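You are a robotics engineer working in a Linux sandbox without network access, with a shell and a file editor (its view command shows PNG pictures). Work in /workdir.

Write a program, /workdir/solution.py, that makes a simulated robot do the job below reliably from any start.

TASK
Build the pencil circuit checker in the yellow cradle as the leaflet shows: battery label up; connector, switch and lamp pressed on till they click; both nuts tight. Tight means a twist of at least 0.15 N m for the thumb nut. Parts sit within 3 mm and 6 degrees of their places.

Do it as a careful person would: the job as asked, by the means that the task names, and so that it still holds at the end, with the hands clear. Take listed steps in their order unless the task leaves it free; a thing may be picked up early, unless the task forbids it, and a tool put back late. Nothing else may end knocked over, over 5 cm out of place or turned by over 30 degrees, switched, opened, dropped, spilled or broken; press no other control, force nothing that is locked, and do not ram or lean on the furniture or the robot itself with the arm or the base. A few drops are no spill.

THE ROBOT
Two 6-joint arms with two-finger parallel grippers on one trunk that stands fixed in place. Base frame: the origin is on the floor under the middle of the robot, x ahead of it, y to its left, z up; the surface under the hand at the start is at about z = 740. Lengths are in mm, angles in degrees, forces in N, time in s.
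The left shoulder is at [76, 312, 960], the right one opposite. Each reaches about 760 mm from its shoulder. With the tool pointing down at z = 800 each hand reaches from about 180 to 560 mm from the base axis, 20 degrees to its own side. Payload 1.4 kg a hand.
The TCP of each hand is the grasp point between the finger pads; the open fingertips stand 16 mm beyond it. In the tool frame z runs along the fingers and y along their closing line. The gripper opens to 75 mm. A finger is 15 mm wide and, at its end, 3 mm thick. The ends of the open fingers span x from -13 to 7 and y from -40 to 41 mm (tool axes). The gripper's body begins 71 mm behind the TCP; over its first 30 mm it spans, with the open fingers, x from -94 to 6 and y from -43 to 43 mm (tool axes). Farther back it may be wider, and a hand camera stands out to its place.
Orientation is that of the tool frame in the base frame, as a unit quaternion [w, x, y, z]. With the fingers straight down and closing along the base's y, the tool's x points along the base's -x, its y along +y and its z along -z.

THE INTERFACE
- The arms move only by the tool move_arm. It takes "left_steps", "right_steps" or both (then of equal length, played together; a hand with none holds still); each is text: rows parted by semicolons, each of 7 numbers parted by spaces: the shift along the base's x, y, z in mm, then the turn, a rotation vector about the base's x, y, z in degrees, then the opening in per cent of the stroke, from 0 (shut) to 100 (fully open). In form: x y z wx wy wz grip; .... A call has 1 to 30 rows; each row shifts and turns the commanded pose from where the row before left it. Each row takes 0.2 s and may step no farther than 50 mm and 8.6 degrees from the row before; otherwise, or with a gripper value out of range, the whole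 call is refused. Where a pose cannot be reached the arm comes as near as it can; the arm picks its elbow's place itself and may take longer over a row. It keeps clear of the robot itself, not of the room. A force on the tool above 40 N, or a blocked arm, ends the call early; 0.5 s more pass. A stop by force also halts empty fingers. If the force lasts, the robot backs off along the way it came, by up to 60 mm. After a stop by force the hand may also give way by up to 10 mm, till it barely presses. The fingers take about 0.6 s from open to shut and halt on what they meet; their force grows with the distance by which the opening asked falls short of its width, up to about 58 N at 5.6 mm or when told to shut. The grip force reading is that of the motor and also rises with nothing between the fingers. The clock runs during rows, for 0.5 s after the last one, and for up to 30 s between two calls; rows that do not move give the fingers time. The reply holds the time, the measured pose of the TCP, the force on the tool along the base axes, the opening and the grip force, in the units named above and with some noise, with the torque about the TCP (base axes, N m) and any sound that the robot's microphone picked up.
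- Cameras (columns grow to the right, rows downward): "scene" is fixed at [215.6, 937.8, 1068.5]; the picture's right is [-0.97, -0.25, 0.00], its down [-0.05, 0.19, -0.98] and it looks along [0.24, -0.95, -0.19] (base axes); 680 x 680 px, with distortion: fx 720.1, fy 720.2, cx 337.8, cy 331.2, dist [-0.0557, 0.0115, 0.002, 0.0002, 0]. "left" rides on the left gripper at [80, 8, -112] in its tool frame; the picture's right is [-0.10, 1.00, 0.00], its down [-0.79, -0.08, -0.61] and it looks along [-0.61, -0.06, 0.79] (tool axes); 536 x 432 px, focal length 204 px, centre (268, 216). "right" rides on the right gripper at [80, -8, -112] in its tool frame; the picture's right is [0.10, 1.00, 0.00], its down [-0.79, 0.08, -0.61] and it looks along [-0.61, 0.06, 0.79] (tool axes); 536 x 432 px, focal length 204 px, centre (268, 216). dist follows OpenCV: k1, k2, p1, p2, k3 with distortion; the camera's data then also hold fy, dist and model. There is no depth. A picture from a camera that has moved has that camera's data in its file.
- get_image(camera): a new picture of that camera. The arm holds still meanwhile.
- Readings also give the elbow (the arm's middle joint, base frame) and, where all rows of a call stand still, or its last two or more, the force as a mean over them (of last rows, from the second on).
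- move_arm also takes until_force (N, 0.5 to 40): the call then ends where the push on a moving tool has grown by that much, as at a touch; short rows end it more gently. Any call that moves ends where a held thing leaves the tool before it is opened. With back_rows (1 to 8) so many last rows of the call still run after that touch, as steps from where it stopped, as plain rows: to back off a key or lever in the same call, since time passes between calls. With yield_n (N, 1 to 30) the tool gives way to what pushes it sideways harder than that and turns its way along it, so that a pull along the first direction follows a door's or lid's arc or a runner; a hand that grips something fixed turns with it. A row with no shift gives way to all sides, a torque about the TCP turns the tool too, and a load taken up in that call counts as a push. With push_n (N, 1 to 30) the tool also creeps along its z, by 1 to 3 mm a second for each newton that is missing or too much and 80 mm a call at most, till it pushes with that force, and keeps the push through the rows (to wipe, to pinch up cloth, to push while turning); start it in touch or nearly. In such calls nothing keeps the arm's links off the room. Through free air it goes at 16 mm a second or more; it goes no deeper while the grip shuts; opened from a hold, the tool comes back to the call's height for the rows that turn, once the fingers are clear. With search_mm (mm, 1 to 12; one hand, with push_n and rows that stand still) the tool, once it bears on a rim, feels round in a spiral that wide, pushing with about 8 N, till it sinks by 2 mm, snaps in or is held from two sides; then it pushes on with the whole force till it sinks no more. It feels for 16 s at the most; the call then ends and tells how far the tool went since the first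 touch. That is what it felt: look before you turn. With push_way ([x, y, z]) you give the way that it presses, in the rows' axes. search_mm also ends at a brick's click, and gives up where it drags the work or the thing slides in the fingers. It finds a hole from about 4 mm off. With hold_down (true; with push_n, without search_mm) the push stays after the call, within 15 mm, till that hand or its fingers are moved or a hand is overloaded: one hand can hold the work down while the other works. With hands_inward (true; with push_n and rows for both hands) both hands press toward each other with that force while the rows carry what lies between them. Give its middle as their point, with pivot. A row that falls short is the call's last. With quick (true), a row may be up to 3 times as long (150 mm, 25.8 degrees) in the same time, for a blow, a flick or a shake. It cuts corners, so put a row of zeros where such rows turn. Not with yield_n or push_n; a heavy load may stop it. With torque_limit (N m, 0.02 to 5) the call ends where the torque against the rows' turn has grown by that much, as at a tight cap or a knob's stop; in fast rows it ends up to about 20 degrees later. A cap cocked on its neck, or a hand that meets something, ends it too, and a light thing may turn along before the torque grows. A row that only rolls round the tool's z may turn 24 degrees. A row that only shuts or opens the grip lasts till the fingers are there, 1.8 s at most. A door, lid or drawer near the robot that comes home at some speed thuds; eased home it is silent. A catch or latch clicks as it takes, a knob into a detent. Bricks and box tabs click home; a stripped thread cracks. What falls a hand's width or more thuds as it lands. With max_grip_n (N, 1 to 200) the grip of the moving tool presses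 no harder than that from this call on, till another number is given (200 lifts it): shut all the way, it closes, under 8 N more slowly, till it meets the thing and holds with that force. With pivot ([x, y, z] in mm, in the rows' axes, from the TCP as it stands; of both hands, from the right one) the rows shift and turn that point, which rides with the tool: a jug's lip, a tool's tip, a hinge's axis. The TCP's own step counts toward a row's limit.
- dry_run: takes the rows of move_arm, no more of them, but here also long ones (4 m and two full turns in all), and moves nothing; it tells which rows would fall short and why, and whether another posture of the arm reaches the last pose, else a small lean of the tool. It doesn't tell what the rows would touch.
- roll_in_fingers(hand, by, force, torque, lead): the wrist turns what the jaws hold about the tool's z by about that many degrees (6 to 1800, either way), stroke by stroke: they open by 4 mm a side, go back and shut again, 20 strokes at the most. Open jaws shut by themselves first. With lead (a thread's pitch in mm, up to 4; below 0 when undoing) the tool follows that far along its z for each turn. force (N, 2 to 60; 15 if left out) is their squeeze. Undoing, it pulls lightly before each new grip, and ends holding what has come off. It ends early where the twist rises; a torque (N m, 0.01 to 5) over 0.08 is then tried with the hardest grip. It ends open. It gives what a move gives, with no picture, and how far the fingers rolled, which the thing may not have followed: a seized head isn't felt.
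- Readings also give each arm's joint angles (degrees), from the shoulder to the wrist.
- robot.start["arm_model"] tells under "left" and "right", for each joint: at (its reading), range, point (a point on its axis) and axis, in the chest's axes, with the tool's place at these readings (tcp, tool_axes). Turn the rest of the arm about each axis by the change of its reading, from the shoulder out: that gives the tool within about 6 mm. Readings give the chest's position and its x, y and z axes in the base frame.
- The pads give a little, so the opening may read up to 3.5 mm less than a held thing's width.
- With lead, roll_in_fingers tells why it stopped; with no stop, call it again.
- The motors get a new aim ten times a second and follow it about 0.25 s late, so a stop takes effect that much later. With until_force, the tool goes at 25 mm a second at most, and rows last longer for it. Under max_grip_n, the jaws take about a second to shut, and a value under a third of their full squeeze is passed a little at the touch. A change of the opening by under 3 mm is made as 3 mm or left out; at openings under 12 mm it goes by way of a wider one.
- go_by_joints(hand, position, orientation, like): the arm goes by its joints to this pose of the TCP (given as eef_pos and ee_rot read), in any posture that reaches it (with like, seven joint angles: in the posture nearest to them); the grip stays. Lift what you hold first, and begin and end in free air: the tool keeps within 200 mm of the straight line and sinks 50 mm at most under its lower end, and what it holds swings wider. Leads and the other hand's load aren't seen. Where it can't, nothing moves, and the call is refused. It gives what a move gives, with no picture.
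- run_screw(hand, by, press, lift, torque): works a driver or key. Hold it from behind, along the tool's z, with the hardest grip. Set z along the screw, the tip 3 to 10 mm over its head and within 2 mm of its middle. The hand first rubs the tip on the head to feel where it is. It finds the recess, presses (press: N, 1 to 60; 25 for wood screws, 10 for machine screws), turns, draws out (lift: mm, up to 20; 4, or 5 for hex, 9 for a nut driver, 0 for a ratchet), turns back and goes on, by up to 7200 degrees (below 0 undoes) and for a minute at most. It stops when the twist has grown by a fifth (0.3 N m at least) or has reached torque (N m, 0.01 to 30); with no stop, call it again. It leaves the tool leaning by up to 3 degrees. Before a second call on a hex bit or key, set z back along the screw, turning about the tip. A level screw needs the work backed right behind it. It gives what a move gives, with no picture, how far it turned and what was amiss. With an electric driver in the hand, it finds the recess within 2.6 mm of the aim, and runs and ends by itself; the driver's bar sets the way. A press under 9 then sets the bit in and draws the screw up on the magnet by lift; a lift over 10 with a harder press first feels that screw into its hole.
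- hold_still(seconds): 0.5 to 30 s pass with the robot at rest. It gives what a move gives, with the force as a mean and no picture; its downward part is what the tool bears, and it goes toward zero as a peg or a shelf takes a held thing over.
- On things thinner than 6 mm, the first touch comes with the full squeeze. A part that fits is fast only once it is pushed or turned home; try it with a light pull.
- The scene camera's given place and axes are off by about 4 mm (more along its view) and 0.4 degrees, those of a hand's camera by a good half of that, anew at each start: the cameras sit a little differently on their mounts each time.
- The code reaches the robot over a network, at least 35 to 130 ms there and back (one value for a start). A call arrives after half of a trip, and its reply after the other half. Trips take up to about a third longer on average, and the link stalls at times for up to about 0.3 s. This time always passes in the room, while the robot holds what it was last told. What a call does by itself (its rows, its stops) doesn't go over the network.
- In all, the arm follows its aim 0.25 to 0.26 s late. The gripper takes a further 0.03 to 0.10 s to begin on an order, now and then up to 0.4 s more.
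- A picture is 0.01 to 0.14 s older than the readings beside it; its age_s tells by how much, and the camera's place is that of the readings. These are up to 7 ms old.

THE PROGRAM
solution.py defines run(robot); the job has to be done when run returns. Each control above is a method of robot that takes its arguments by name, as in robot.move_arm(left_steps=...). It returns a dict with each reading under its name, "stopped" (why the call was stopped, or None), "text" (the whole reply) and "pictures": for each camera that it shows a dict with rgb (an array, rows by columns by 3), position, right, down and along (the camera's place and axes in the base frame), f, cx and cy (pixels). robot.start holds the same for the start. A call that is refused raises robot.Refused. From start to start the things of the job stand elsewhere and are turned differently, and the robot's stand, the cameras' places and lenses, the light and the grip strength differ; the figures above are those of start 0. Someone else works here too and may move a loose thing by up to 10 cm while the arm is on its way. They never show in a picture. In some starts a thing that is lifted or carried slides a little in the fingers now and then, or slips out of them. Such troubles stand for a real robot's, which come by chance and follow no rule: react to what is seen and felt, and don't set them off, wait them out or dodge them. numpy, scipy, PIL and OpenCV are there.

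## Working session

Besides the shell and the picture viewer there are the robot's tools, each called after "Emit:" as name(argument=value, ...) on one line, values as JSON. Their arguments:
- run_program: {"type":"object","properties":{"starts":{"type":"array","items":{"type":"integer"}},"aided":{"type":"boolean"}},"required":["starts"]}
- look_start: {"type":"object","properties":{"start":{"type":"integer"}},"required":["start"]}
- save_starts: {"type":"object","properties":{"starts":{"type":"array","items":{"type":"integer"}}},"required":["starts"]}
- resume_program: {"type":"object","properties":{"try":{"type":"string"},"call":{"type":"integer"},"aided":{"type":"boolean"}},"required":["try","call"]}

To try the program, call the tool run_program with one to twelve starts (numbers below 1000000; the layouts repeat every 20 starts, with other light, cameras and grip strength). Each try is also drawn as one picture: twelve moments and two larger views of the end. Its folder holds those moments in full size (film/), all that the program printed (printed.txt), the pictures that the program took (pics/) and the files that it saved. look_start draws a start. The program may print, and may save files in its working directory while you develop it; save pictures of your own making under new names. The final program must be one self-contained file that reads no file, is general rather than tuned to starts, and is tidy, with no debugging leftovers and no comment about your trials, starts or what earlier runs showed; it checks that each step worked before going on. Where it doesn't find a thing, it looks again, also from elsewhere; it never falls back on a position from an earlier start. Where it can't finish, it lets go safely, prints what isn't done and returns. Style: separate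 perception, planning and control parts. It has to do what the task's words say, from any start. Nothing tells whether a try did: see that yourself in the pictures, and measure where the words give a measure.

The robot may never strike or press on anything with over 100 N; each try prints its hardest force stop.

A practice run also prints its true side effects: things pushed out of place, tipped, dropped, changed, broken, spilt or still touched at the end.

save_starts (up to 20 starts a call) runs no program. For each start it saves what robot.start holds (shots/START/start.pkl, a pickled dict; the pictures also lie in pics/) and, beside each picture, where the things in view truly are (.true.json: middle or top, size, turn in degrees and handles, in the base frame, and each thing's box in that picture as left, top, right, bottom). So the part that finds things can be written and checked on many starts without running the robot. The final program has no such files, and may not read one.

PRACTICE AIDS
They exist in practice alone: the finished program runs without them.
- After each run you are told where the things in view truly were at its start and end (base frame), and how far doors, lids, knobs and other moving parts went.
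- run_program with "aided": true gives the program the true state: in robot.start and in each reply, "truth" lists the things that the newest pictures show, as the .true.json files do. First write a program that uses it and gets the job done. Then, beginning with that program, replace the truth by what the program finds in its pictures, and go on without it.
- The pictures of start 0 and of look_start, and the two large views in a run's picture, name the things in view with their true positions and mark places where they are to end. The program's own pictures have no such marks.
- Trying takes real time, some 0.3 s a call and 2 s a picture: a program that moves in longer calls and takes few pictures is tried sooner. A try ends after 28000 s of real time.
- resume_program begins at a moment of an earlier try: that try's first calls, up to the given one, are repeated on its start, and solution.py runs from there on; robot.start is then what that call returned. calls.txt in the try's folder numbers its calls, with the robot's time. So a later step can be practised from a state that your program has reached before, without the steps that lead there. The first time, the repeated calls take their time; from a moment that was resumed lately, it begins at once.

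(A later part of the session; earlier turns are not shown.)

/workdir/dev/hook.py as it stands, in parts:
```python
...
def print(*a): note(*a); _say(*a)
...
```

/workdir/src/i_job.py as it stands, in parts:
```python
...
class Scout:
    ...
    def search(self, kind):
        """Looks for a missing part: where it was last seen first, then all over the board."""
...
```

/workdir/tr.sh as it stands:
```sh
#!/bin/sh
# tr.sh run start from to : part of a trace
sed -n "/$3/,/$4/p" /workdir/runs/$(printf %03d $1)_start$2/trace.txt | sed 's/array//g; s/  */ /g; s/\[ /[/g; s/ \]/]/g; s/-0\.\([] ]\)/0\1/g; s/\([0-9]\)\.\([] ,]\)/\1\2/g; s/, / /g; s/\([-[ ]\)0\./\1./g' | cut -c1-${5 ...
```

```bash
cd /workdir; cat src/c_view.py src/d_mat.py; cat dev/press.py; cat dev/lib.py | head -60
```

```text
# ======================================================================================
# Perception: pictures and model fitting
# ======================================================================================


class View:
    """A picture with the pose of its camera (x right, y down, z along the view)."""

    def __init__(self, picture, camera=None):
        self.rgb = np.asarray(picture["rgb"], np.float32)
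        self.focal = picture["f"]
        self.centre = np.array([picture["cx"], picture["cy"]]) - 0.5
        axes = np.c_[picture["right"], picture["down"], picture["along"]]
        self.told = pose(picture["position"], Rotation.from_matrix(axes).as_matrix())
        self.camera = self.told if camera is None else camera
        self.registered = False
        self.screens = []

    @property
    def eye(self):
        return self.camera[:3, 3]

    def colours(self):
        return classify(self.rgb)

    def covered(self):
        """The pixels that the gripper hides."""
        mask = np.zeros(self.rgb.shape[:2], np.uint8)
        for solids, frame in self.screens:
            for solid in solids:
                cv2.fillConvexPoly(mask, cv2.convexHull(np.int32(self.project(apply(frame, solid.corners)))), 1)
        return cv2.dilate(mask, np.ones((7, 7))) > 0

    def project(self, points):
        local = (points - self.eye) @ self.camera[:3, :3]
        return self.centre + self.focal * local[..., :2] / np.maximum(local[..., 2:], 1.0)

    def local_rays(self, pixels):
        return np.c_[(pixels - self.centre) / self.focal, np.ones(len(pixels))]

    def rays(self, pixels):
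        return self.local_rays(pixels) @ self.camera[:3, :3].T

    def on_plane(self, pixels, height):
        rays = self.rays(pixels)
        return self.eye + rays * ((height - self.eye[2]) / np.minimum(rays[:, 2:], -1e-3))

    def inside(self, pixels, margin=3):
        size = np.array(self.rgb.shape[1::-1])
        return np.all((pixels >= margin) & (pixels < size - 1 - margin), axis=-1)


def solids_over(view, bodies, pixels):
    """Of bodies given as (solids, pose), the solids that may show at the pixels, with their bounds."""
    first, last = pixels.min(0, initial=10 ** 6), pixels.max(0, initial=-10 ** 6)
    for solids, frame in bodies:
        outlines = view.project(apply(frame, np.vstack([solid.corners for solid in solids])))
        starts = np.cumsum([0] + [len(solid.corners) for solid in solids[:-1]])
        lows, highs = np.minimum.reduceat(outlines, starts), np.maximum.reduceat(outlines, starts)
        for index in np.flatnonzero(np.all((lows <= last) & (highs >= first), axis=1)):
            yield solids[index], frame, lows[index], highs[index]


def hidden(view, points, bodies, slack=0.4):
    """Which points lie behind one of the bodies."""
    result = np.zeros(len(points), bool)
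    rays = points - view.eye
    limit = 1 - slack / np.linalg.norm(rays, axis=1)
    for solid, frame, _, _ in solids_over(view, bodies, view.project(points)):
        result |= solid.entry(apply(inv(frame), view.eye), np.float32(rays @ frame[:3, :3])) < limit
    return result


def paint(view, bodies, columns, rows):
    """The colours and depths that the bodies would show on a grid of pixels."""
    colours = np.full((len(rows), len(columns)), GREY)
    depths = np.full(colours.shape, np.inf, np.float32)
    pixels = np.dstack(np.meshgrid(columns, rows)).reshape(-1, 2)
    rays = np.float32(view.rays(pixels)).reshape(*colours.shape, 3)
    for solid, frame, low, high in solids_over(view, bodies, pixels):
        window = slice(*np.searchsorted(rows, (low[1], high[1]))), slice(*np.searchsorted(columns, (low[0], high[0])))
        entry = solid.entry(apply(inv(frame), view.eye), rays[window].reshape(-1, 3) @ np.float32(frame[:3, :3]))
        entry = entry.reshape(depths[window].shape)
        colours[window][entry < depths[window]] = solid.colour
        depths[window] = np.minimum(depths[window], entry)
    return colours, depths


def visible_edges(view, solids, frame, screens, creases=True):
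    """Points (model frame) on the edges that show, and their normals in the picture."""
    eye = apply(inv(frame), view.eye)
    seen = [solid.edges_seen(eye, creases) for solid in solids]
    points = np.vstack([solid.points[s] for solid, s in zip(solids, seen)])
    ways = np.vstack([solid.ways[s] for solid, s in zip(solids, seen)])
    keep = view.inside(view.project(apply(frame, points)))
    points, ways = points[keep], ways[keep]
    world = apply(frame, points)
    across = unit(np.cross(ways @ frame[:3, :3].T, world - view.eye))
    keep = ~hidden(view, world, [(solids, frame)])
    for side in (-1.2, 1.2):
        keep &= ~hidden(view, world + side * across, screens, slack=4.0)
    points, ways, world = points[keep], ways[keep], world[keep]
    along = unit(view.project(apply(frame, points + ways)) - view.project(world))
    return points, np.c_[-along[:, 1], along[:, 0]]


def nearest_edges(view, pixels, normals, reach):
    """Offset along each normal to the likeliest colour step, and the strength of that step."""
    offsets = np.arange(-reach - 1, reach + 1.01, 0.5)
    profile = 0
    for slide in (-1, 0, 1):
        where = (pixels + slide * normals[:, ::-1] * (1, -1))[:, None] + offsets[:, None] * normals[:, None]
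        profile = profile + cv2.remap(view.rgb, where.astype(np.float32), None, cv2.INTER_CUBIC,
                                      borderMode=cv2.BORDER_REPLICATE) / 3
    step = np.linalg.norm(profile[:, 2:] - profile[:, :-2], axis=2)
    before, here, after = step[:, :-2], step[:, 1:-1], step[:, 2:]
    offsets = offsets[2:-2]
    merit = np.sqrt(here) * ((here >= before) & (here > after)) * np.exp(-0.7 * (offsets / reach) ** 2)
    best = np.arange(len(pixels)), merit.argmax(1)
    curve = np.minimum(before[best] - 2 * here[best] + after[best], -1e-6)
    fine = np.clip(0.25 * (before[best] - after[best]) / curve, -0.25, 0.25)
    return offsets[best[1]] + fine, here[best] * (merit[best] > 0)


def edge_misses(view, points, normals, reach):
    """For model edge points: pixels moved per mm, pixels to the edge seen, and how far to trust that."""
    pixels = view.project(points)
    misses, strength = nearest_edges(view, pixels, normals, reach)
    slopes = ((view.project(points[:, None] + 0.1 * np.eye(3)) - pixels[:, None]) * normals[:, None]).sum(2) / 0.1
    return slopes, misses, strength ** 2 / (strength ** 2 + 10 ** 2) / (1 + (misses / (0.4 * reach)) ** 2) ** 2


def fit_edges(sights, solids, frame, freedom, reaches=(4, 3, 2, 1.5, 1.5), expected=None):
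    """Refines a pose on the edges in (view, screens) sights.

    freedom holds, as columns, the steps by which the pose may plausibly differ from the expected
    one.  Returns the pose and the share of its edges that the pictures bear out.
    """
    expected = frame if expected is None else expected
    support = 0.0
    for reach in reaches:
        normal = np.eye(freedom.shape[1])
        pull = np.linalg.pinv(freedom) @ step_between(frame, expected)
        trust = []
        for view, screens in sights:
            points, normals = visible_edges(view, solids, frame, screens)
            if len(points):
                arms = points @ frame[:3, :3].T
                slopes, misses, weights = edge_misses(view, arms + frame[:3, 3], normals, reach)
                slopes = np.c_[slopes, np.radians(np.cross(arms, slopes))] @ freedom
                normal += slopes.T @ (slopes * weights[:, None])
                pull += slopes.T @ (weights * misses)
                trust.extend(weights)
        frame = moved(frame, freedom @ np.linalg.solve(normal, pull))
        support = np.sum(trust) / (len(trust) + 5)
    return frame, support


def classify(rgb):
    """The colour class of each pixel."""
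    smooth = cv2.GaussianBlur(rgb, (0, 0), 0.7)
    hue, saturation, value = cv2.split(cv2.cvtColor(smooth, cv2.COLOR_RGB2HSV))
    vivid = saturation * value > 14
    glint = (hue > 44) & (hue < 70) & (saturation > 0.3) & (value > 170)
    rules = [(BLUE, vivid & (hue > 195) & (hue < 260) & (saturation > 0.33)),
             (GREEN, vivid & (hue > 130) & (hue < 195) & (saturation > 0.22) & (value > 45)),
             (RED, vivid & ((hue < 16) | (hue > 335)) & (saturation > 0.36)),
             (YELLOW, vivid & (hue < 130) & (saturation > 0.58) | glint),
             (WOOD, vivid & (hue < 100) & (saturation > 0.25)),
             (BLACK, value < 70),
             (GREY, value < 118)]
    return np.select([rule for _, rule in rules], [colour for colour, _ in rules], WHITE).astype(np.uint8)


# ======================================================================================
# Perception: where the camera is over the mat, and where the fingers are before it
# ======================================================================================


class GridLines:
    """The pixels of a picture that lie on the lines printed on the mat."""

    def __init__(self, view):
        self.view = view
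        green = cv2.morphologyEx(np.uint8(view.colours == GREEN), cv2.MORPH_CLOSE, np.ones((3, 3)))
        self.mat = cv2.erode(green, np.ones((7, 7)), borderType=cv2.BORDER_CONSTANT, borderValue=0) > 0
        self.shade = np.log(view.rgb @ np.float32([0.4, 0.45, 0.15]) + 8)
        smooth = cv2.GaussianBlur(self.shade, (0, 0), 0.8)
        gy, gx = np.gradient(smooth)
        xx, yy, xy = (cv2.Sobel(smooth, -1, *order) / 4 for order in ((2, 0), (0, 2), (1, 1)))
        spread = np.hypot((xx - yy) / 2, xy)
        bend = (xx + yy) / 2 - spread
        angle = 0.5 * np.arctan2(-2 * xy, yy - xx)
        crest = -(gx * np.cos(angle) + gy * np.sin(angle)) / np.minimum(bend, -1e-6)
        on_line = self.mat & (np.abs(crest) < 0.6) & (bend < -0.02) & (spread > -0.3 * bend)
        across = np.c_[np.cos(angle[on_line]), np.sin(angle[on_line])]
        self.strengths = np.minimum(-bend[on_line], 0.1) ** 2
        self.rays = view.local_rays(np.argwhere(on_line)[:, ::-1] + crest[on_line, None] * across)
        self.planes = np.cross(self.rays, np.c_[-across[:, 1], across[:, 0], np.zeros(len(across))])

    def locate(self, guess, leeway):
        """The camera pose that puts the lines on the grid, and the share of them that agree."""
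        planes, rays = self.planes @ guess[:3, :3].T, self.rays @ guess[:3, :3].T
        axis = (np.abs(planes[:, 1]) > np.abs(planes[:, 0])).astype(int)
        ground = rays[:, :2] / np.maximum(-rays[:, 2:], 0.05)
        out = np.linalg.norm(ground, axis=1)
        apart = np.linalg.norm(ground - np.median(ground[out <= np.quantile(out, 0.6)], 0), axis=1)
        seed = np.argsort(apart)[:2500:3]
        camera = self._search(guess, leeway, self.rays[seed], axis[seed])
        return self._refine(camera, axis, apart / apart[seed].max())

    @staticmethod
    def _search(guess, leeway, rays, axis):
        """Tries tilts, headings and heights for the one at which the lines are most periodic."""
        heights = guess[2, 3] * (1 + 0.02 * np.arange(-3 - 3 * leeway, 4 + 3 * leeway))
        yaws = np.radians(np.arange(-3 - 3 * leeway, 4 + 3 * leeway))
        ways = np.c_[np.cos(yaws), -np.sin(yaws)], np.c_[np.sin(yaws), np.cos(yaws)]
        best, camera = -1.0, None
        for tilt in itertools.product(2.5 * np.arange(-leeway, leeway + 1), repeat=2):
            turn = rot((*tilt, 0)) @ guess[:3, :3]
            turned_rays = rays @ turn.T
            ground = turned_rays[:, :2] / -turned_rays[:, 2:] * (2 * np.pi / GRID_PITCH)
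            phases = [np.float32(heights[:, None, None] * (ways[k] @ ground[axis == k].T)) for k in (0, 1)]
            waves = np.dstack([np.cos(phase).sum(-1) + 1j * np.sin(phase).sum(-1) for phase in phases])
            score = np.abs(waves).sum(-1)
            i, j = np.unravel_index(score.argmax(), score.shape)
            if score[i, j] > best:
                place = -np.angle(waves[i, j]) * GRID_PITCH / (2 * np.pi)
                place = guess[:2, 3] + wrap(place - guess[:2, 3], GRID_PITCH)
                best, camera = score[i, j], pose((*place, heights[i]), rot((0, 0, np.degrees(yaws[j]))) @ turn)
        return camera

    def _refine(self, camera, axis, apart):
        """Least squares over a region that grows from the middle outward."""
        each = np.arange(len(axis)), axis
        for radius, scale in ((1, 3), (1, 1.5), (1.4, 1.5), (2, 1), (3, 0.8), (5, 0.6), (9, 0.5), (9, 0.4), (9, 0.4)):
            rays = self.rays @ camera[:3, :3].T
            depth = camera[2, 3] / np.maximum(-rays[:, 2], 1e-3)
            gradient = np.eye(3)[axis]
            gradient[:, 2] = rays[each] * depth / camera[2, 3]
            pixel = np.abs(depth) * np.linalg.norm((gradient @ camera[:3, :3])[:, :2], axis=1) / self.view.focal
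            miss = wrap(camera[axis, 3] + rays[each] * depth, GRID_PITCH) / pixel
            slopes = np.c_[gradient, np.radians(np.cross(rays * depth[:, None], gradient))] / pixel[:, None]
            weight = (apart <= radius) * (pixel < 2.5) / (1 + (miss / scale) ** 2) ** 2
            normal = slopes.T @ (slopes * weight[:, None]) + 1e-3 * np.eye(6)
            camera = moved(camera, -np.linalg.solve(normal, slopes.T @ (weight * miss)))
        return camera, self.strengths[weight > 0.3].sum() / (self.strengths[weight > 0].sum() + 0.01)

    def count_off(self, camera, guess):
        """Shifts the camera by whole squares to suit the heavy lines, or the guess where they are faint."""
        share = np.float32(self.mat)
        mean = cv2.GaussianBlur(self.shade * share, (0, 0), 4) / np.maximum(cv2.GaussianBlur(share, (0, 0), 4), 1e-3)
        contrast = (self.shade - mean)[self.mat]
        rays = self.view.local_rays(np.argwhere(self.mat)[:, ::-1]) @ camera[:3, :3].T
        depth = camera[2, 3] / np.maximum(-rays[:, 2], 1e-3)
        camera = camera.copy()
        for axis in (0, 1):
            lines = (camera[axis, 3] + rays[:, axis] * depth - HEAVY_LINE_AT[axis]) / GRID_PITCH
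            on_line = (depth < 350) & (np.abs(wrap(lines, 1.0)) < 0.08)
            number = np.round(lines[on_line]).astype(int) % 5
            brightness = np.bincount(number, contrast[on_line], 5) / (np.bincount(number, minlength=5) + 20)
            misses = wrap(camera[axis, 3] - GRID_PITCH * np.arange(5) - guess[axis, 3], 5 * GRID_PITCH)
            merit = brightness / np.abs(brightness).max(initial=1e-6) - 0.03 * np.minimum(np.abs(misses), 12)
            camera[axis, 3] = guess[axis, 3] + misses[merit.argmax()]
        return camera


def register(view):
    """Replaces the view's guessed camera pose by the one that the mat shows, if it can."""
    lines = GridLines(view)
    if len(lines.rays) < 500:
        return
    for leeway in (0, 1, 3):
        camera, agreement = lines.locate(view.camera, leeway)
        if agreement > 0.5:
            view.camera, view.registered = lines.count_off(camera, view.camera), True
            return


def sight_cradle(view, level):
    """The middle of the largest yellow patch on the mat and its size in pixels."""
    yellow = cv2.morphologyEx(np.uint8(view.colours == YELLOW), cv2.MORPH_CLOSE, np.ones((3, 3)))
    count, labels, stats, _ = cv2.connectedComponentsWithStats(yellow)
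    for label in 1 + np.argsort(-stats[1:, cv2.CC_STAT_AREA])[:8]:
        patch = labels == label
        around = cv2.dilate(np.uint8(patch), np.ones((15, 15))) > patch
        places = view.on_plane(np.argwhere(patch)[:, ::-1], level + CRADLE_MIDDLE[2])
        if np.mean(view.colours[around] == GREEN) > 0.2 and 15 < norm(places.std(0)) < 90:
            return np.median(places, 0), patch.sum()
    return None, 0


def nominal_mount(side):
    """The pose of a hand's camera in its tool frame, as drawn."""
    sign = 1 if side == "left" else -1
    return pose((79.5, 7.8 * sign, -112.3), rot((0, 0, 90 + 5.58 * sign)) @ rot((-37.72, 0, 0)))


def measure_mount(shots, mount):
    """Corrects the camera's place on the hand by the fingers' outline in (picture, opening) shots."""
    outlines = []
    for picture, opening in shots:
        view = View(picture, mount)
        for solids, frame in gripper_bodies(pose(), opening)[:2]:
            points, normals = visible_edges(view, solids[:4], frame, [], creases=False)
            trusted = (points[:, 0] > 0) | (points[:, 2] > -29)
            outlines.append((view, apply(frame, points[trusted]), normals[trusted]))
    across = np.arange(-7, 7.1, 0.7)
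    shifts = np.array(list(itertools.product(across, across, range(-6, 7, 3)))) @ mount[:3, :3].T
    score = np.zeros(len(shifts))
    for view, points, normals in outlines:
        shade = cv2.GaussianBlur(np.log(view.rgb.mean(2) + 20), (0, 0), 1)
        slope = np.dstack([cv2.Sobel(shade, -1, 1, 0), cv2.Sobel(shade, -1, 0, 1)])
        pixels = np.round(view.project(points + shifts[:, None])).astype(int)
        score += np.sqrt(np.abs((slope[pixels[..., 1], pixels[..., 0]] * normals).sum(-1))).sum(1)
    shift = shifts[score.argmax()]
    for reach in (3, 2, 1.5, 1.5):
        normal, pull = 0.1 * np.eye(3), np.zeros(3)
        for view, points, normals in outlines:
            slopes, misses, weights = edge_misses(view, points + shift, normals, reach)
            normal += slopes.T @ (slopes * weights[:, None])
            pull += slopes.T @ (weights * misses)
        shift = shift + np.linalg.solve(normal, pull)
    return shifted(mount, -shift)


import re,sys,glob
run=int(sys.argv[1])
num=lambda s:[float(x) for x in re.findall(r'-?\d+\.?\d*(?:e-?\d+)?',s)]
for d in sorted(glob.glob(f'/workdir/runs/{run:03d}_*')):
    cur='';out=[];heard='';reg='';seat=None
    for l in open(d+'/trace.txt'):
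        if l.startswith('STEP'): cur=l
        if 'switch' not in cur and 'lamp' not in cur: continue
        if ' F [' in l: heard='*' if 'snap' in l else ''
        if ' look ' in l: reg='?' if 'NOT' in l else ''
        if l.startswith('   seat'): seat=num(l)
        if l.startswith('   press'):
            v=num(l)
            if v[0]==2.5: out.append([cur[5:8]+' seat %.1f,%.1f at %.1f,%.1f:'%(seat[0],seat[1]-seat[3]*1.536,-v[1],-v[2])])
            out[-1].append('%.1f%s%s'%(-v[3],heard,reg))
    for seq in out: print(d[-3:],*seq)
import glob,pickle,json,time,sys
sys.path.insert(0,'/workdir/dev')
for _f in sorted(glob.glob('/workdir/src/*.py')): exec(compile(open(_f).read(),_f,'exec'))
from viz import wr,grid
np.set_printoptions(suppress=True,linewidth=200,precision=2)
def start(s): return pickle.load(open(f'/workdir/shots/{s}/start.pkl','rb'))
def truth(s):
    th={}
    for c in ('scene','left','right'):
        for t in json.load(open(f'/workdir/shots/{s}/pics/000_{c}.true.json'))['things']: th[(t['name'],tuple(t['centre']))]=t
    return list(th.values())
def overlay(v,bodies,size=500,pad=8,flip=True,screens=(),dots=True):
    pts=np.vstack([v.project(apply(fr,visible_edges(v,sol,fr,list(screens))[0])) for sol,fr in bodies])
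    allp=np.vstack([v.project(apply(fr,s.corners)) for sol,fr in bodies for s in sol])
    c=(allp.min(0)+allp.max(0))/2; w=(allp.max(0)-allp.min(0)).max()+2*pad; s=size/w
    M=np.array([[s,0,size/2-s*c[0]],[0,s,size/2-s*c[1]]])
    im=np.clip(cv2.warpAffine(v.rgb,M,(size,size),flags=cv2.INTER_CUBIC),0,255).astype(np.uint8)
    if dots:
        for p in pts*s+M[:,2]: cv2.circle(im,(int(round(p[0])),int(round(p[1]))),1,(255,0,255),-1)
    return np.ascontiguousarray(im[::-1,::-1] if flip else im)
PAL=np.uint8([(30,120,80),(0,0,0),(255,255,255),(255,0,0),(0,0,255),(255,220,0),(200,150,110),(150,150,150)])
def rundir(run,s=None): return sorted(glob.glob(f'/workdir/runs/{run:03d}_*'+('' if s is None else f'start{s}')))[0]
def log(run,s=None): return pickle.load(open(rundir(run,s)+'/log.pkl','rb'))
def picture(d,n,side):
    if n:
        calls=[int(l.split()[0]) for l in open(d+'/calls.txt') if 'get_image' in l]
        files=sorted(int(f.split('/')[-1].split('_')[0]) for f in glob.glob(d+'/pics/*.png'))
        n=files[calls.index(n)-len(calls)]
    p=json.load(open(f'{d}/pics/{n:03d}_{side}.json')); p['rgb']=cv2.imread(f'{d}/pics/{n:03d}_{side}.png')[...,::-1].copy(); return p
def views(run,s=None,only=None):
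    d=rundir(run,s); out={}
    for e in log(run,s):
        if e['kind']=='view' and (only is None or e['n'] in only):
            try: p=picture(d,e['n'],e['side'])
            except FileNotFoundError: continue
            v=View(p,e['camera']); v.registered=e['registered']; v.screens=gripper_bodies(e['tool'],e['opening']); v.e=e; v.pic=p; out[e['n']]=v
    return out
def board_of(s): return np.array([t for t in truth(s%20) if 'board' in t['name']][0]['centre'])*[1,1,0]+[0,0,752]
def crop(v,c,r=22,size=160,img=None,interp=cv2.INTER_CUBIC):
    p=v.project(np.array(c,float)); w=2*r*v.focal/((c-v.eye)@v.camera[:3,2]); s=size/w
    M=np.array([[s,0,size/2-s*p[0]],[0,s,size/2-s*p[1]]])
    return np.ascontiguousarray(np.clip(cv2.warpAffine(v.rgb if img is None else img,M,(size,size),flags=interp),0,255).astype(np.uint8)[::-1,::-1])
def label(im,t,c=(255,255,0)):
    im=np.ascontiguousarray(im); cv2.putText(im,str(t),(2,12),0,.42,c,1); return im
KINDS={'kit battery':(BATTERY,90,-1.4),'battery connector':(CONNECTOR,90,.7),'probe pencil':(PENCIL,0,0),'clamp bar':(BAR,0,0),'thumb nut':(NUT,0,0),'plug-in switch':(SWITCH,0,0),'plug-in lamp':(LAMP,0,0)}
def true_things(tr,b):
    out=[]
    for t in tr:
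        if t['name'] in KINDS:
            k,dy,dx=KINDS[t['name']]
            if abs(t['tilt']-(90 if k in (BATTERY,CONNECTOR,PENCIL) else 0))>10: continue
            R=rot((0,0,t['yaw']+dy)); c=t['centre']-b+R[:,0]*dx
            out.append((k,k.resting(c,R,t['foot_top_z'][0]-752)))
    return out
SETS=[(7,3),(8,20),(8,29),(8,33),(8,35),(8,48)]
```

```bash
cd /workdir; python3 dev/press.py 18; ./tr.sh 18 128 "STEP switch" "FITTED" 170 | head -70
```

```text
120 swi seat 0.6,1.0 at 0.2,0.1: 4.1 3.9 3.6 0.3*
120 lam seat 0.6,0.2 at -0.3,0.2: 4.8 4.2 0.8? 0.4*
121 swi seat 0.4,0.5 at 0.0,0.0: 3.8 3.3 3.0 -0.1*
121 lam seat 0.6,0.3 at -0.1,-0.4: 4.8 1.9*
123 swi seat 0.5,0.5 at -0.2,0.2: 3.8 3.7 1.5 -1.4*
123 lam seat 0.6,0.4 at 1.1,0.8: 7.7 7.7 7.7 7.7 7.7 7.7 7.7 7.7
123 lam seat 0.8,-0.5 at -0.2,-0.7: 5.1 4.1 0.8*
124 swi seat 0.6,0.5 at 0.1,-0.7: 4.4 3.7 0.6*
124 lam seat 0.5,0.3 at 0.0,-0.5: 4.5 1.1*
125 swi seat 0.1,0.7 at 0.1,-0.6: 3.9 3.8 1.0*
125 lam seat -0.1,0.2 at -0.0,-0.2: 3.9 0.7*
126 swi seat 0.1,0.7 at 0.6,-0.3: 6.3 6.2 5.6 5.4 3.6 0.3*
126 lam seat -0.2,-0.6 at -0.1,-0.5: 4.5 1.1*
127 swi seat 0.0,0.6 at -0.1,-0.2: 6.1 6.0 6.0 5.9 5.6 4.1 -0.1*
127 lam seat 0.4,0.3 at 0.1,-0.2: 5.8 4.3 0.5*
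128 swi seat -0.1,0.5 at 0.4,-0.3: 4.7 1.5*
128 lam seat 0.0,0.1 at -0.6,0.5: 4.5? 6.5 6.4 6.3 1.8? 1.4? 6.0 5.9
128 lam seat 0.6,0.2 at -1.0,0.3: 4.8? 4.4? 3.5? 6.3 6.3 1.2? 6.1 6.0
128 lam seat 0.6,0.3 at -0.3,0.6: 6.8 6.3 3.5? 6.1 2.5? 6.0 5.9 5.8
128 lam seat 0.6,0.4 at -0.2,-1.3: 7.6 7.1 7.1 7.0 7.0 7.0 6.9 6.8
128 lam seat 0.9,0.1 at -0.1,-1.4: 7.1 7.0 7.0 6.9 6.9 6.8 6.7 6.5
128 lam seat 0.9,-0.0 at -0.2,-0.7: 7.0 5.2 1.9*
131 swi seat 0.0,0.5 at -0.0,-0.4: 4.9 4.2 3.7 0.5*
131 lam seat 0.1,0.1 at 0.4,-0.4: 4.8 4.5 4.1 0.8*
132 swi seat -0.2,0.5 at -0.0,-0.8: 5.9 5.6 3.9 0.3*
132 lam seat -0.2,0.3 at 0.6,1.1: 6.9 6.7 6.3 6.3 6.3 6.2 6.2 6.1
132 lam seat 0.1,0.3 at 0.5,1.9: 7.1 6.9 6.8 6.6 6.5 6.1 6.1 6.0
132 lam seat 0.4,0.2 at 0.5,0.8: 6.3 6.2 6.2 6.1 6.0 6.0 5.9 5.8
133 swi seat -0.2,0.5 at 0.8,0.1: 6.5 4.8 3.8 0.6*
133 lam seat -0.2,-0.6 at 0.1,0.1: 5.2 3.7 3.2 -0.1*
134 swi seat 0.5,0.5 at 0.1,-0.6: 5.1 4.6 1.1*
134 lam seat 0.5,0.2 at -0.1,0.1: 3.8 3.0 2.8 -0.4*
STEP switch
 weights lam .00/0
STEP switch
 #530 t=828/1588 l 24 [-58 481.9 127.6 3.2 -4.8 -39.6] g33 F [-.86 -1.09 -.44] T [.01 .02 .0] w 32.7 .0 
 #531 t=830/1589 r 10 [25.7 70.5 -129.3 2.4 -8.9 21.9] g75 F [.73 -.39 -.08] T [-.02 .01 .01] w 74.9 .0 
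 #532 look [-94.7 -306.2 87.2] off [0 -.4 -.2 0 0 -.2] 
 #533 t=833/1592 r 9 [9.2 1.5 -.6 -1 -.4 -29.3] g75 F [-.93 .01 -.2] T [.01 -.02 .04] w 74.9 .1 
 #534 look [-87.1 -303.9 85.6] off [.4 1.1 -.2 .1 -.3 .1] 
 #535 t=836/1595 r 9 [6.1 -3.8 1 -1.7 .4 -31.1] g75 F [.06 -.18 -.03] T [-.04 -.01 -.01] w 74.9 .0 
 #536 look [-83.7 -306.8 86.8] off [.3 .9 .2 0 0 .2] 
 weights lam -.05/133
 found switch 1.63 [-83.93 -290.78 14] [0 0 1] 79
 plan switch True 7.4 ('right' 'open 29/16' ([0  0  12.7]) 'pick z,x' ([0 0 -1]) ([-.2  -.98 0]) 'put' ([-87.83 15.71 20.3]) ([0 0 1]) ([0 0 -1]) ([-.01 -1  0]))
 #537 t=844/1603 r 30 [-8.9 11.5 -20.7 2.2 14.1 116.2] g29 F [.2 -.2 .1] T [.04 .04 -.03] w 28.7 .1 
 #538 look [-84.3 -292.3 67.1] off [.1 -.1 0 -.1 -.1 -.2] 
 recheck [.29 -.02 -.25] .54 1.09 1002
 #539 t=847/1606 r 10 [.6 1.4 -19.8 .3 .1 .6] g29 F [.5 -.1 .2] T [.0 .01 .0] w 28.7 .1 
 #540 look [-83.1 -289.7 47.4] off [.4 .2 .1 .1 -.1 0] 
 recheck [-.15 -.06 1.33] .55 1.14 1231
 #541 t=849/1608 r 4 [-.8 -1.2 -21 -.2 -.3 .8] g29 F [-.1 .5 .7] T [-.01 .02 -.02] w 28.7 .0 
 #542 look [-84.5 -290.3 26.3] off [.4 .7 .1 0 -.1 .1] 
 recheck [0 -.17 -.08] .43 1.29 1497
 at grip [.71 -.71 .4 -.3 .06 .39]
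 #543 t=851/1612 r 8 [0 0 0 0 0 0] g8 {'max_grip_n': 200.0} F [.03 -.01 .52] T [.02 -.02 -.01] w 15.2 39.5 
 #544 look [-84.4 -290.5 25.4] off [.4 .2 -.2 0 0 0] 
 gripped [.31 -.37 -1.33 -.03 .19 1.19] .31 moved [-.33 .19 -1.29]
 #545 t=856/1618 r 21 [-3.1 302.6 27.7 -.4 -1 11] g8 F [.1 .1 .9] T [.0 .0 -.04] w 15.2 39.7 
 #546 look [-87.6 15 52.6] off [1 -.7 .2 .1 0 -.1] 
 watch [-87.05 14.82 41] in hand [.1 0 -.26 .13 .03 -.15] .44
 seat [-.02 -.1 0] -.40 .45
 #547 t=859/1623 r 10 [-.7 .9 -10.3 -.5 .3 0] g8 F [-.2 -.2 .2] T [-.01 .0 .02] w 15.2 39.3 
 #548 look [-89.3 16.6 42.1] off [-.6 .7 .2 0 0 .1] 
 watch [-88.9 16.35 30.31] in hand [.06 0 -.36 -.06 -.03 .04] .44
 seat [-.07 -.18 0] -.42 .50
 line up [1.02 -.83 .25 .14 -.15 .07]
 #549 t=861/1628 r 10 [.9 -.8 .2 .1 -.1 0] g8 F [.3 -.4 1.0] T [.01 .01 .02] w 15.2 38.8 
 #550 look [-88.5 16.3 42.1] off [.2 -.1 0 .1 0 -.1] 
 watch [-88.14 16.01 30.23] in hand [0 0 -.29 -.01 .01 0] .46
 seat [-.1 -.2 0] -.45 .51
 line up [.18 -.5 .37 .15 -.09 -.05]
 #551 t=863/1632 r 3 [0 -.2 -4.3 .1 0 0] g8 F [-.2 .6 3.8] T [.03 -.01 .0] w 15.2 39.7 
 #552 look [-87.9 16 39.7] off [.2 .1 .4 0 0 0] 
 watch [-87.56 15.72 27.81] in hand [-.09 0 -.21 -.27 .02 -.05] .39
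 lowered -1.0 [-.46 -.21 -1.66 .29 .13 -.03] 1.7
 #553 t=864/1636 r 4 [-.3 .8 -7.3 .3 .1 0] g8 F [.06 .9 11.25] T [.02 .0 -.08] w 15.2 39.4 
 #554 look [-88 15.5 36.7] off [-.2 .4 1.1 0 -.2 .1] 
 press 2.5 [-.42 .31 -4.7 .3 .27 -.03]
 #555 t=866/1639 r 3 [-.5 .9 -1.2 .4 .3 0] g8 F [.58 .58 8.44] T [-.01 .02 -.08] w 15.2 39.3 {'heard': 'snap'}
 #556 look [-88 15.3 33.5] off [0 .3 1 -.1 -.3 .1] 
 press 5.0 [-.41 .53 -1.53 .21 .38 .05]
 #557 t=867/1642 r 3 [-.4 1 -1.2 .3 .3 0] g8 F [-.77 -1.2 9.0] T [.0 -.02 -.05] w 15.2 39.0 
 #558 look [-88 15.3 32.5] off [.2 0 1 -.1 -.3 .1] 
 #559 t=868/1645 r 2 [1.2 -2.6 4.3 -1 -.7 0] g8 F [.1 -.3 3.8] T [.04 .0 -.03] w 15.2 39.8 
 #560 look [-87.9 15.3 32.5] off [-.4 .3 .2 -.1 -.1 .1] 
 watch [-87.55 14.94 20.8] in hand [-.05 0 -.03 -.19 -.02 .03] .38
 #561 t=869/1648 r 2 [0 0 0 0 0 0] g28 F [-.09 -.07 .94] T [.0 -.02 .03] w 28.1 .0 
 #562 t=871/1649 r 5 [.8 -.8 29.7 -.3 -.1 -.1] g28 F [.3 1.4 -.9] T [.03 -.01 -.02] w 28.1 .1 
 #563 look [-87.9 15 58.8] off [-.3 .4 -.4 0 -.1 .1] 
 FITTED switch [.44 -.56 0 0 0 0] True
```

```bash
cd /workdir; grep -l search_mm runs/*/calls.txt | head; ./tr.sh 18 132 "STEP lamp" "does not click" 150 | grep -v "look\|watch\|seat\|recheck" | sed -n 12,60p
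```

```text
 at grip [1.51 .43 .19 .17 .13 1.16]
 #514 t=791/1584 r 2 [1.2 .4 0 0 .2 1.6] g29 F [-1.3 -1.5 .2] T [.03 -.01 .03] w 28.6 .1 
 at grip [-1.12 -.49 -.15 -.34 .13 .21]
 #516 t=793/1587 r 8 [0 0 0 0 0 0] g8 {'max_grip_n': 200.0} F [-.5 -.07 .35] T [-.01 .01 .03] w 15.1 31.6 
 gripped [-.5 -.08 -.66 1.21 .18 2.5] .60 moved [.93 .28 -2.74]
 #518 t=799/1594 r 24 [-235.8 240.9 29.5 .2 -1 62.8] g8 F [.3 -.7 1.0] T [-.03 -.02 -.05] w 15.1 32.2 
 #520 t=802/1601 r 10 [-.8 .3 -9.9 .1 .1 -.6] g8 F [-1.1 -.2 .9] T [-.01 .0 .0] w 15.1 31.7 
 line up [.35 -.09 -.29 .47 -.2 -.16]
 #522 t=804/1605 r 3 [.1 0 -4.7 .4 -.2 -.1] g8 F [-.1 -.1 6.7] T [-.04 .01 -.04] w 15.1 31.7 
 lowered -1.0 [-.39 -.77 -1.51 -.05 .28 -.17] 1.6
 #524 t=805/1610 r 4 [-1.5 -3.7 -8.3 -.6 .3 -.2] g8 F [-1.51 -4.32 20.01] T [-.13 .07 .0] w 15.1 31.7 
 press 2.5 [-.58 -1.12 -6.89 -.51 -.3 -.03]
 #526 t=806/1614 r 3 [-1.5 -3.8 -2 -1 .1 -.1] g8 F [-.95 -3.89 21.35] T [-.11 .07 .0] w 15.1 31.8 
 press 5.0 [-.64 -1.25 -6.66 -.5 -.44 .05]
 #528 t=808/1617 r 3 [-1.8 -3.9 -2 -1 0 -.1] g8 F [-1.11 -3.88 23.09] T [-.02 .04 -.09] w 15.1 31.5 
 press 7.5 [-.56 -1.06 -6.33 -.59 -.12 .36]
 #530 t=809/1621 r 3 [-1.5 -3.7 -1.9 -1.1 .2 .1] g8 F [-.47 -3.12 21.5] T [.02 .07 -.06] w 15.1 32.1 
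 press 10.0 [-.57 -1.14 -6.31 -.26 -.11 .38]
 #532 t=811/1626 r 3 [-1.6 -3.7 -1.9 -.9 .2 .2] g8 F [-.58 -2.94 24.02] T [.01 .1 -.1] w 15.1 32.4 
 press 12.5 [-.57 -1.15 -6.27 -.14 -.04 .34]
 #534 t=812/1630 r 3 [-1.6 -3.8 -1.7 -.8 .2 .1] g8 F [-.79 -2.56 25.2] T [.04 .08 -.13] w 15.1 31.4 
 press 15.0 [-.59 -1.07 -6.22 -.31 .06 .28]
 #536 t=813/1634 r 3 [-1.5 -3.6 -1.7 -.9 .3 .1] g8 F [-.63 -2.17 25.37] T [.09 .05 -.1] w 15.1 32.4 
 press 17.5 [-.59 -1.09 -6.17 -.09 .11 .26]
 #538 t=815/1638 r 3 [-1.5 -3.8 -1.7 -.8 .3 .1] g8 F [-.35 -1.12 25.86] T [.05 .06 -.09] w 15.1 31.8 
 press 20.0 [-.59 -1.02 -6.11 -.2 .19 .22]
 #540 t=817/1643 r 6 [12.4 29.3 21.5 7.2 -1.6 -.4] g8 F [-1.7 -1.9 2.9] T [.01 -.01 -.04] w 15.1 32.2 
 #542 t=818/1648 r 3 [.1 -.2 5 .3 .1 -.1] g8 F [.8 .1 .1] T [.0 .02 .01] w 15.1 31.9 
 #543 t=821/1654 r 10 [-1.4 -.9 1.2 -.2 -.5 0] g8 F [-.1 .3 .2] T [.01 -.01 -.03] w 15.1 31.9 
 line up [1.39 2.3 -1.84 .61 .28 .03]
 #545 t=824/1660 r 10 [1.4 1.7 -1.5 .5 .2 .1] g8 F [-.2 -1.3 -.2] T [.0 .02 -.01] w 15.1 31.1 
 line up [.04 .61 .71 .17 .14 .01]
 #547 t=826/1667 r 10 [-.1 .3 .4 .2 .1 .1] g8 F [-.7 .0 .0] T [.0 .02 .01] w 15.1 31.6 
 line up [-.45 -.37 -1.9 .13 -.08 -.13]
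 #549 t=829/1673 r 10 [-.3 -.1 -1 .1 0 0] g8 F [-.5 -.9 -.5] T [.01 .01 .02] w 15.1 31.8 
 line up [.49 -.03 .6 .31 .11 .07]
 #551 t=831/1679 r 3 [.5 -.1 -4.3 .2 0 0] g8 F [-.8 -1.8 7.2] T [-.03 .01 -.04] w 15.1 32.3 
 lowered -1.0 [-.39 -1.32 -2.4 .1 .31 0] 2.5
 #553 t=832/1684 r 4 [-1.4 -3.4 -8.3 -.8 .3 -.2] g8 F [-1.05 -4.48 21.77] T [-.14 .07 -.05] w 15.1 32.0 
 press 2.5 [-.49 -1.87 -7.09 -.44 -.01 .27]
 #555 t=834/1689 r 4 [-1.5 -4.4 -2.2 -1 .2 .1] g8 F [-.65 -3.38 22.49] T [-.1 .06 -.02] w 15.1 31.8 
 press 5.0 [-.49 -1.77 -6.91 -.79 .12 .32]
 #557 t=835/1693 r 3 [-1.5 -4.2 -2 -1.2 .3 .1] g8 F [-1.61 -4.06 22.81] T [-.02 .05 -.03] w 15.1 31.8 
 press 7.5 [-.62 -1.73 -6.77 -.71 -.31 .19]
 #559 t=837/1697 r 3 [-1.7 -4.1 -2 -1.1 .1 0] g8 F [.64 -3.16 22.86] T [.03 .09 -.01] w 15.1 32.7 
 press 10.0 [-.57 -1.65 -6.64 -.5 -.1 .17]
 #561 t=838/1701 r 3 [-1.6 -4.1 -1.8 -1 .2 0] g8 F [-.34 -3.37 25.3] T [.09 .05 -.01] w 15.1 31.6 
 press 12.5 [-.59 -1.53 -6.46 -.3 -.19 .18]
 #563 t=840/1706 r 3 [-1.6 -4 -1.8 -.9 .2 0] g8 F [-.59 -2.55 25.25] T [.05 .06 -.06] w 15.1 31.9 
```

```bash
cd /workdir; for s in 120 121 123 124 125 126 127 128 131 132 133 134; do echo -n "$s: "; grep -E "^STEP|CAUGHT" runs/018_start$s/trace.txt | awk '/STEP/{s=$0} /CAUGHT/{printf "%s@%s; ", substr(s,6,9), $3}'; echo; done; grep -v "look\|watch\|seat\|recheck" runs/018_start120/trace.txt | grep -B5 CAUGHT | sed 's/  */ /g' | cut -c1-120 | head -42
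```

```text
120: battery@12.1; battery@13.3; battery@16.0; battery@13.1; battery@15.9; battery@15.7; battery@15.6; battery@15.1; battery@15.8; battery@11.6; battery@11.7; battery@11.7; 
121: battery@5.0; battery@4.8; battery@4.8; 
123: 
124: 
125: battery@4.6; 
126: 
127: battery@4.8; battery@4.8; connector@0.0; connector@0.0; right pen@0.0; right pen@0.0; right pen@0.0; 
128: connector@4.0; lamp@2.2; lamp@2.3; 
131: battery@4.8; battery@4.9; battery@4.6; connector@3.2; connector@3.2; 
132: 
133: 
134: far clamp@20.1; far clamp@19.9; far clamp@19.8; far clamp@20.2; far clamp@19.9; far clamp@19.9; far clamp@19.9; far clamp@28.3; far thumb@0.0; 
 #129 t=283/555 l 19 [ -46.5 -261.9 27.3 -1.6 1.2 0.6] g18 F [0.7, -1.3, 0.4] T [-0.01, 0.04, -0.01] w 25.3 57.6 
 #131 t=286/564 l 10 [ -0.9 1.6 -13.5 0.2 -1.3 1.4] g18 F [0.7, -0.6, 2.7] T [0.0, -0.07, -0.01] w 25.3 58.1 
 line up [ 0.08 -0.23 -0.99 -0.31 0.27 -0.47]
 #133 t=287/571 l 3 [ 0.2 0.1 -5. -0.2 0.2 -0.4] g18 F [-3.5, 3.1, 5.9] T [-0.05, -0.14, 0.0] w 25.3 57.3 
 lowered 7.3 [-2.44 -0.29 -4.53 -0.19 0.53 -0.2 ] 4.8
 CAUGHT at 12.1
--
 line up [-1.23 1.27 -0.87 0.18 0.47 0.07]
 #142 t=300/605 l 10 [-0.3 1. -0.6 0.1 0.4 0.1] g18 F [0.4, -1.0, 0.1] T [0.04, 0.0, -0.02] w 25.3 57.9 
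 line up [ 0.57 -0.39 0.74 -0.07 -0.04 -0.36]
 #144 t=301/611 l 3 [ 0.2 -0.2 -4.7 -0. 0. -0.3] g18 F [-2.2, 1.6, 5.2] T [-0.03, -0.09, 0.02] w 25.3 57.5 
 lowered 9.4 [-0.03 -0.4 -3.78 -0.06 0.19 -0.29] 3.9
 CAUGHT at 13.3
--
 line up [ 0.37 -0.62 -0.01 0. 0.01 0.06]
 #149 t=308/627 l 10 [ 0.3 -0.6 0. -0. -0. 0. ] g18 F [0.5, -0.1, 3.5] T [-0.03, -0.06, 0.05] w 25.3 57.7 
 line up [-0.04 0.3 -0.24 -0.03 0.2 -0.05]
 #151 t=310/632 l 3 [ 0.1 0.5 -4.3 0. 0.1 -0. ] g18 F [-1.6, 0.9, 5.9] T [-0.01, -0.1, 0.0] w 25.3 57.9 
 lowered 11.6 [-1.42 0.98 -4.06 0.11 0.69 -0.01] 4.4
 CAUGHT at 16.0
--
 line up [-0.03 -0.52 -0.05 0.06 -0.09 -0.18]
 #158 t=318/651 l 3 [-0.2 -0.8 -4.8 0. -0.1 -0.2] g18 F [-2.4, 0.8, -0.5] T [-0.02, 0.03, -0.02] w 25.3 58.2 
 lowered 13.6 [ 0.03 -0.57 0.29 0.06 -0.05 -0.41] -0.3
 #160 t=319/657 l 3 [ 0. -0.2 -4.9 0.1 0.1 -0.4] g18 F [-2.5, 1.3, 4.5] T [-0.04, -0.06, -0.02] w 25.3 58.0 
 lowered 8.7 [-0.7 -0.53 -4.35 0.01 0.02 -0.34] 4.4
 CAUGHT at 13.1
 #162 t=321/661 l 2 [-1.3 0.3 7.4 0. 0. -0.1] g18 F [1.4, 0.0, 0.0] T [0.0, -0.06, 0.03] w 25.3 57.3 
 #163 t=323/666 l 10 [-0. 0.1 -0.4 -0. -0. 0. ] g18 F [-1.5, 1.3, 1.7] T [-0.02, -0.02, 0.01] w 25.3 57.7 
 line up [ 0.09 0.36 -0.7 -0.08 -0.19 0.19]
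 #165 t=325/671 l 3 [ 0.1 0.4 -4.8 -0.1 -0.2 0.2] g18 F [1.2, 0.1, 8.3] T [-0.1, -0.17, 0.04] w 25.3 57.5 
 lowered 11.4 [-1.64 1.22 -4.2 0.19 0.54 0.21] 4.5
 CAUGHT at 15.9
--
 line up [ 0.39 0.26 -0.19 0.01 -0.25 -0.1 ]
 #174 t=336/696 l 3 [ 0.3 0.3 -4.8 0. -0.2 -0.1] g18 F [0.8, -0.2, 6.2] T [-0.04, -0.1, 0.0] w 25.3 58.2 
 lowered 13.6 [-1.2 1.06 -2.04 0.25 0.61 -0.06] 2.4
 #176 t=337/702 l 3 [-0.4 0.5 -5. 0.1 0.5 0. ] g18 F [-2.9, 2.1, 6.8] T [-0.03, -0.17, -0.02] w 25.3 57.9 
 lowered 8.7 [-2.51 1.71 -6.62 0.26 0.75 0.06] 7.0
 CAUGHT at 15.7
--
 line up [-0.19 0.15 -0.82 0.08 -0.09 0.08]
```

```bash
cd /workdir; grep -h -B6 "robot's body" runs/01[5-8]_*/trace.txt | grep -E "plan|body" | sed 's/array//g; s/  */ /g' | cut -c1-330 | head; python3 - <<'E'
import re,glob,collections
d=collections.defaultdict(list)
for f in glob.glob('/workdir/runs/01[5-8]_*/trace.txt'):
    w=None;k=None
    for l in open(f):
        m=re.match(r"  plan (.*?) (True|False) .*open (\d+)/(\d+)",l)
        if m: k=(m[1],m[4])
        m=re.search(r" w (\S+) ",l)
        if m: w=float(m[1])
        if l.startswith('   gripped'): d[k].append(w)
for k in sorted(d): print(k,len(d[k]),min(d[k]),sorted(d[k])[len(d[k])//2],max(d[k]))
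E
```

```text
 #83 t=138/325 r 9 [32.2 -4.1 -4.5 -2.2 -8.4 -0.7] g0 F [-2.3, -0.7, 16.7] T [0.01, -0.04, -0.02] w 0.0 38.3 {'right hand out of reach, approached as far as the arm can': "row 4 (row 4: the arm would meet the robot's body; short by 5.0 mm and 1.0 degrees)"}
 #114 t=186/409 r 9 [32.4 -4. -4.4 -2.2 -8.5 -0.7] g0 F [-0.3, 0.3, 12.9] T [-0.03, 0.07, 0.05] w 0.0 40.9 {'right hand out of reach, approached as far as the arm can': "row 4 (row 4: the arm would meet the robot's body; short by 4.0 mm and 1.0 degrees)"}
 #147 t=235/491 r 9 [32.4 -4.1 -4.5 -2.2 -8.5 -0.7] g0 F [0.6, 0.0, 15.8] T [-0.05, 0.11, 0.05] w 0.0 41.4 {'right hand out of reach, approached as far as the arm can': "row 4 (row 4: the arm would meet the robot's body; short by 5.0 mm and 1.0 degrees)"}
 #184 t=290/571 r 9 [32.3 -4. -4.5 -2.2 -8.4 -0.7] g0 F [-2.6, 1.1, 12.2] T [-0.05, -0.02, 0.04] w 0.0 40.9 {'right hand out of reach, approached as far as the arm can': "row 4 (row 4: the arm would meet the robot's body; short by 5.0 mm and 1.0 degrees)"}
 #258 t=423/771 r 9 [32. -4.3 -4.6 -2.3 -8.4 -0.7] g0 F [-1.9, 0.6, 12.4] T [-0.02, 0.09, -0.01] w 0.0 40.9 {'right hand out of reach, approached as far as the arm can': "row 4 (row 4: the arm would meet the robot's body; short by 3.0 mm and 1.0 degrees)"}
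 #296 t=488/876 r 9 [32.2 -4.2 -4.5 -2.2 -8.4 -0.7] g0 F [-3.3, 1.9, 13.1] T [-0.04, -0.01, 0.0] w 0.0 40.7 {'right hand out of reach, approached as far as the arm can': "row 4 (row 4: the arm would meet the robot's body; short by 5.0 mm and 1.0 degrees)"}
 plan thumb nut True 10.1 ('right', 'open 35/22', ([ 0. , 0. , 12.7]), 'pick z,x', ([ 0., -0., -1.]), ([ 0.27, -0.96, 0. ]), 'put', ([49.57, 0.33, 47.3 ]), ([0., 0., 1.]), ([ 0., -0., -1.]), ([ 0.87, -0.5 , 0. ]))
 #231 t=331/781 r 10 [ 0.1 -0.1 -22.4 -0.1 -0.1 -0.7] g35 F [0.1, 0.8, 1.0] T [0.01, -0.01, -0.02] w 34.9 0.0 {'right hand out of reach, approached as far as the arm can': "row 1 (row 1: the arm would meet the robot's body; short by 12.0 mm and 1.0 degrees)"}
('battery', '26') 32 25.2 25.4 25.6
('clamp bar', '14') 15 12.7 12.9 13.5
('clamp bar', '62') 34 60.5 60.9 61.1
('connector', '10') 6 8.8 9.1 9.4
('connector', '26') 45 24.6 24.9 25.1
('lamp', '16') 15 14.9 15.1 15.2
('lamp', '20') 4 18.9 19.0 19.1
('pencil', '8') 41 6.5 6.7 7.1
('switch', '16') 19 14.6 15.0 15.2
('switch', '20') 3 18.7 18.7 18.9
('thumb nut', '22') 39 19.1 20.4 20.9
```

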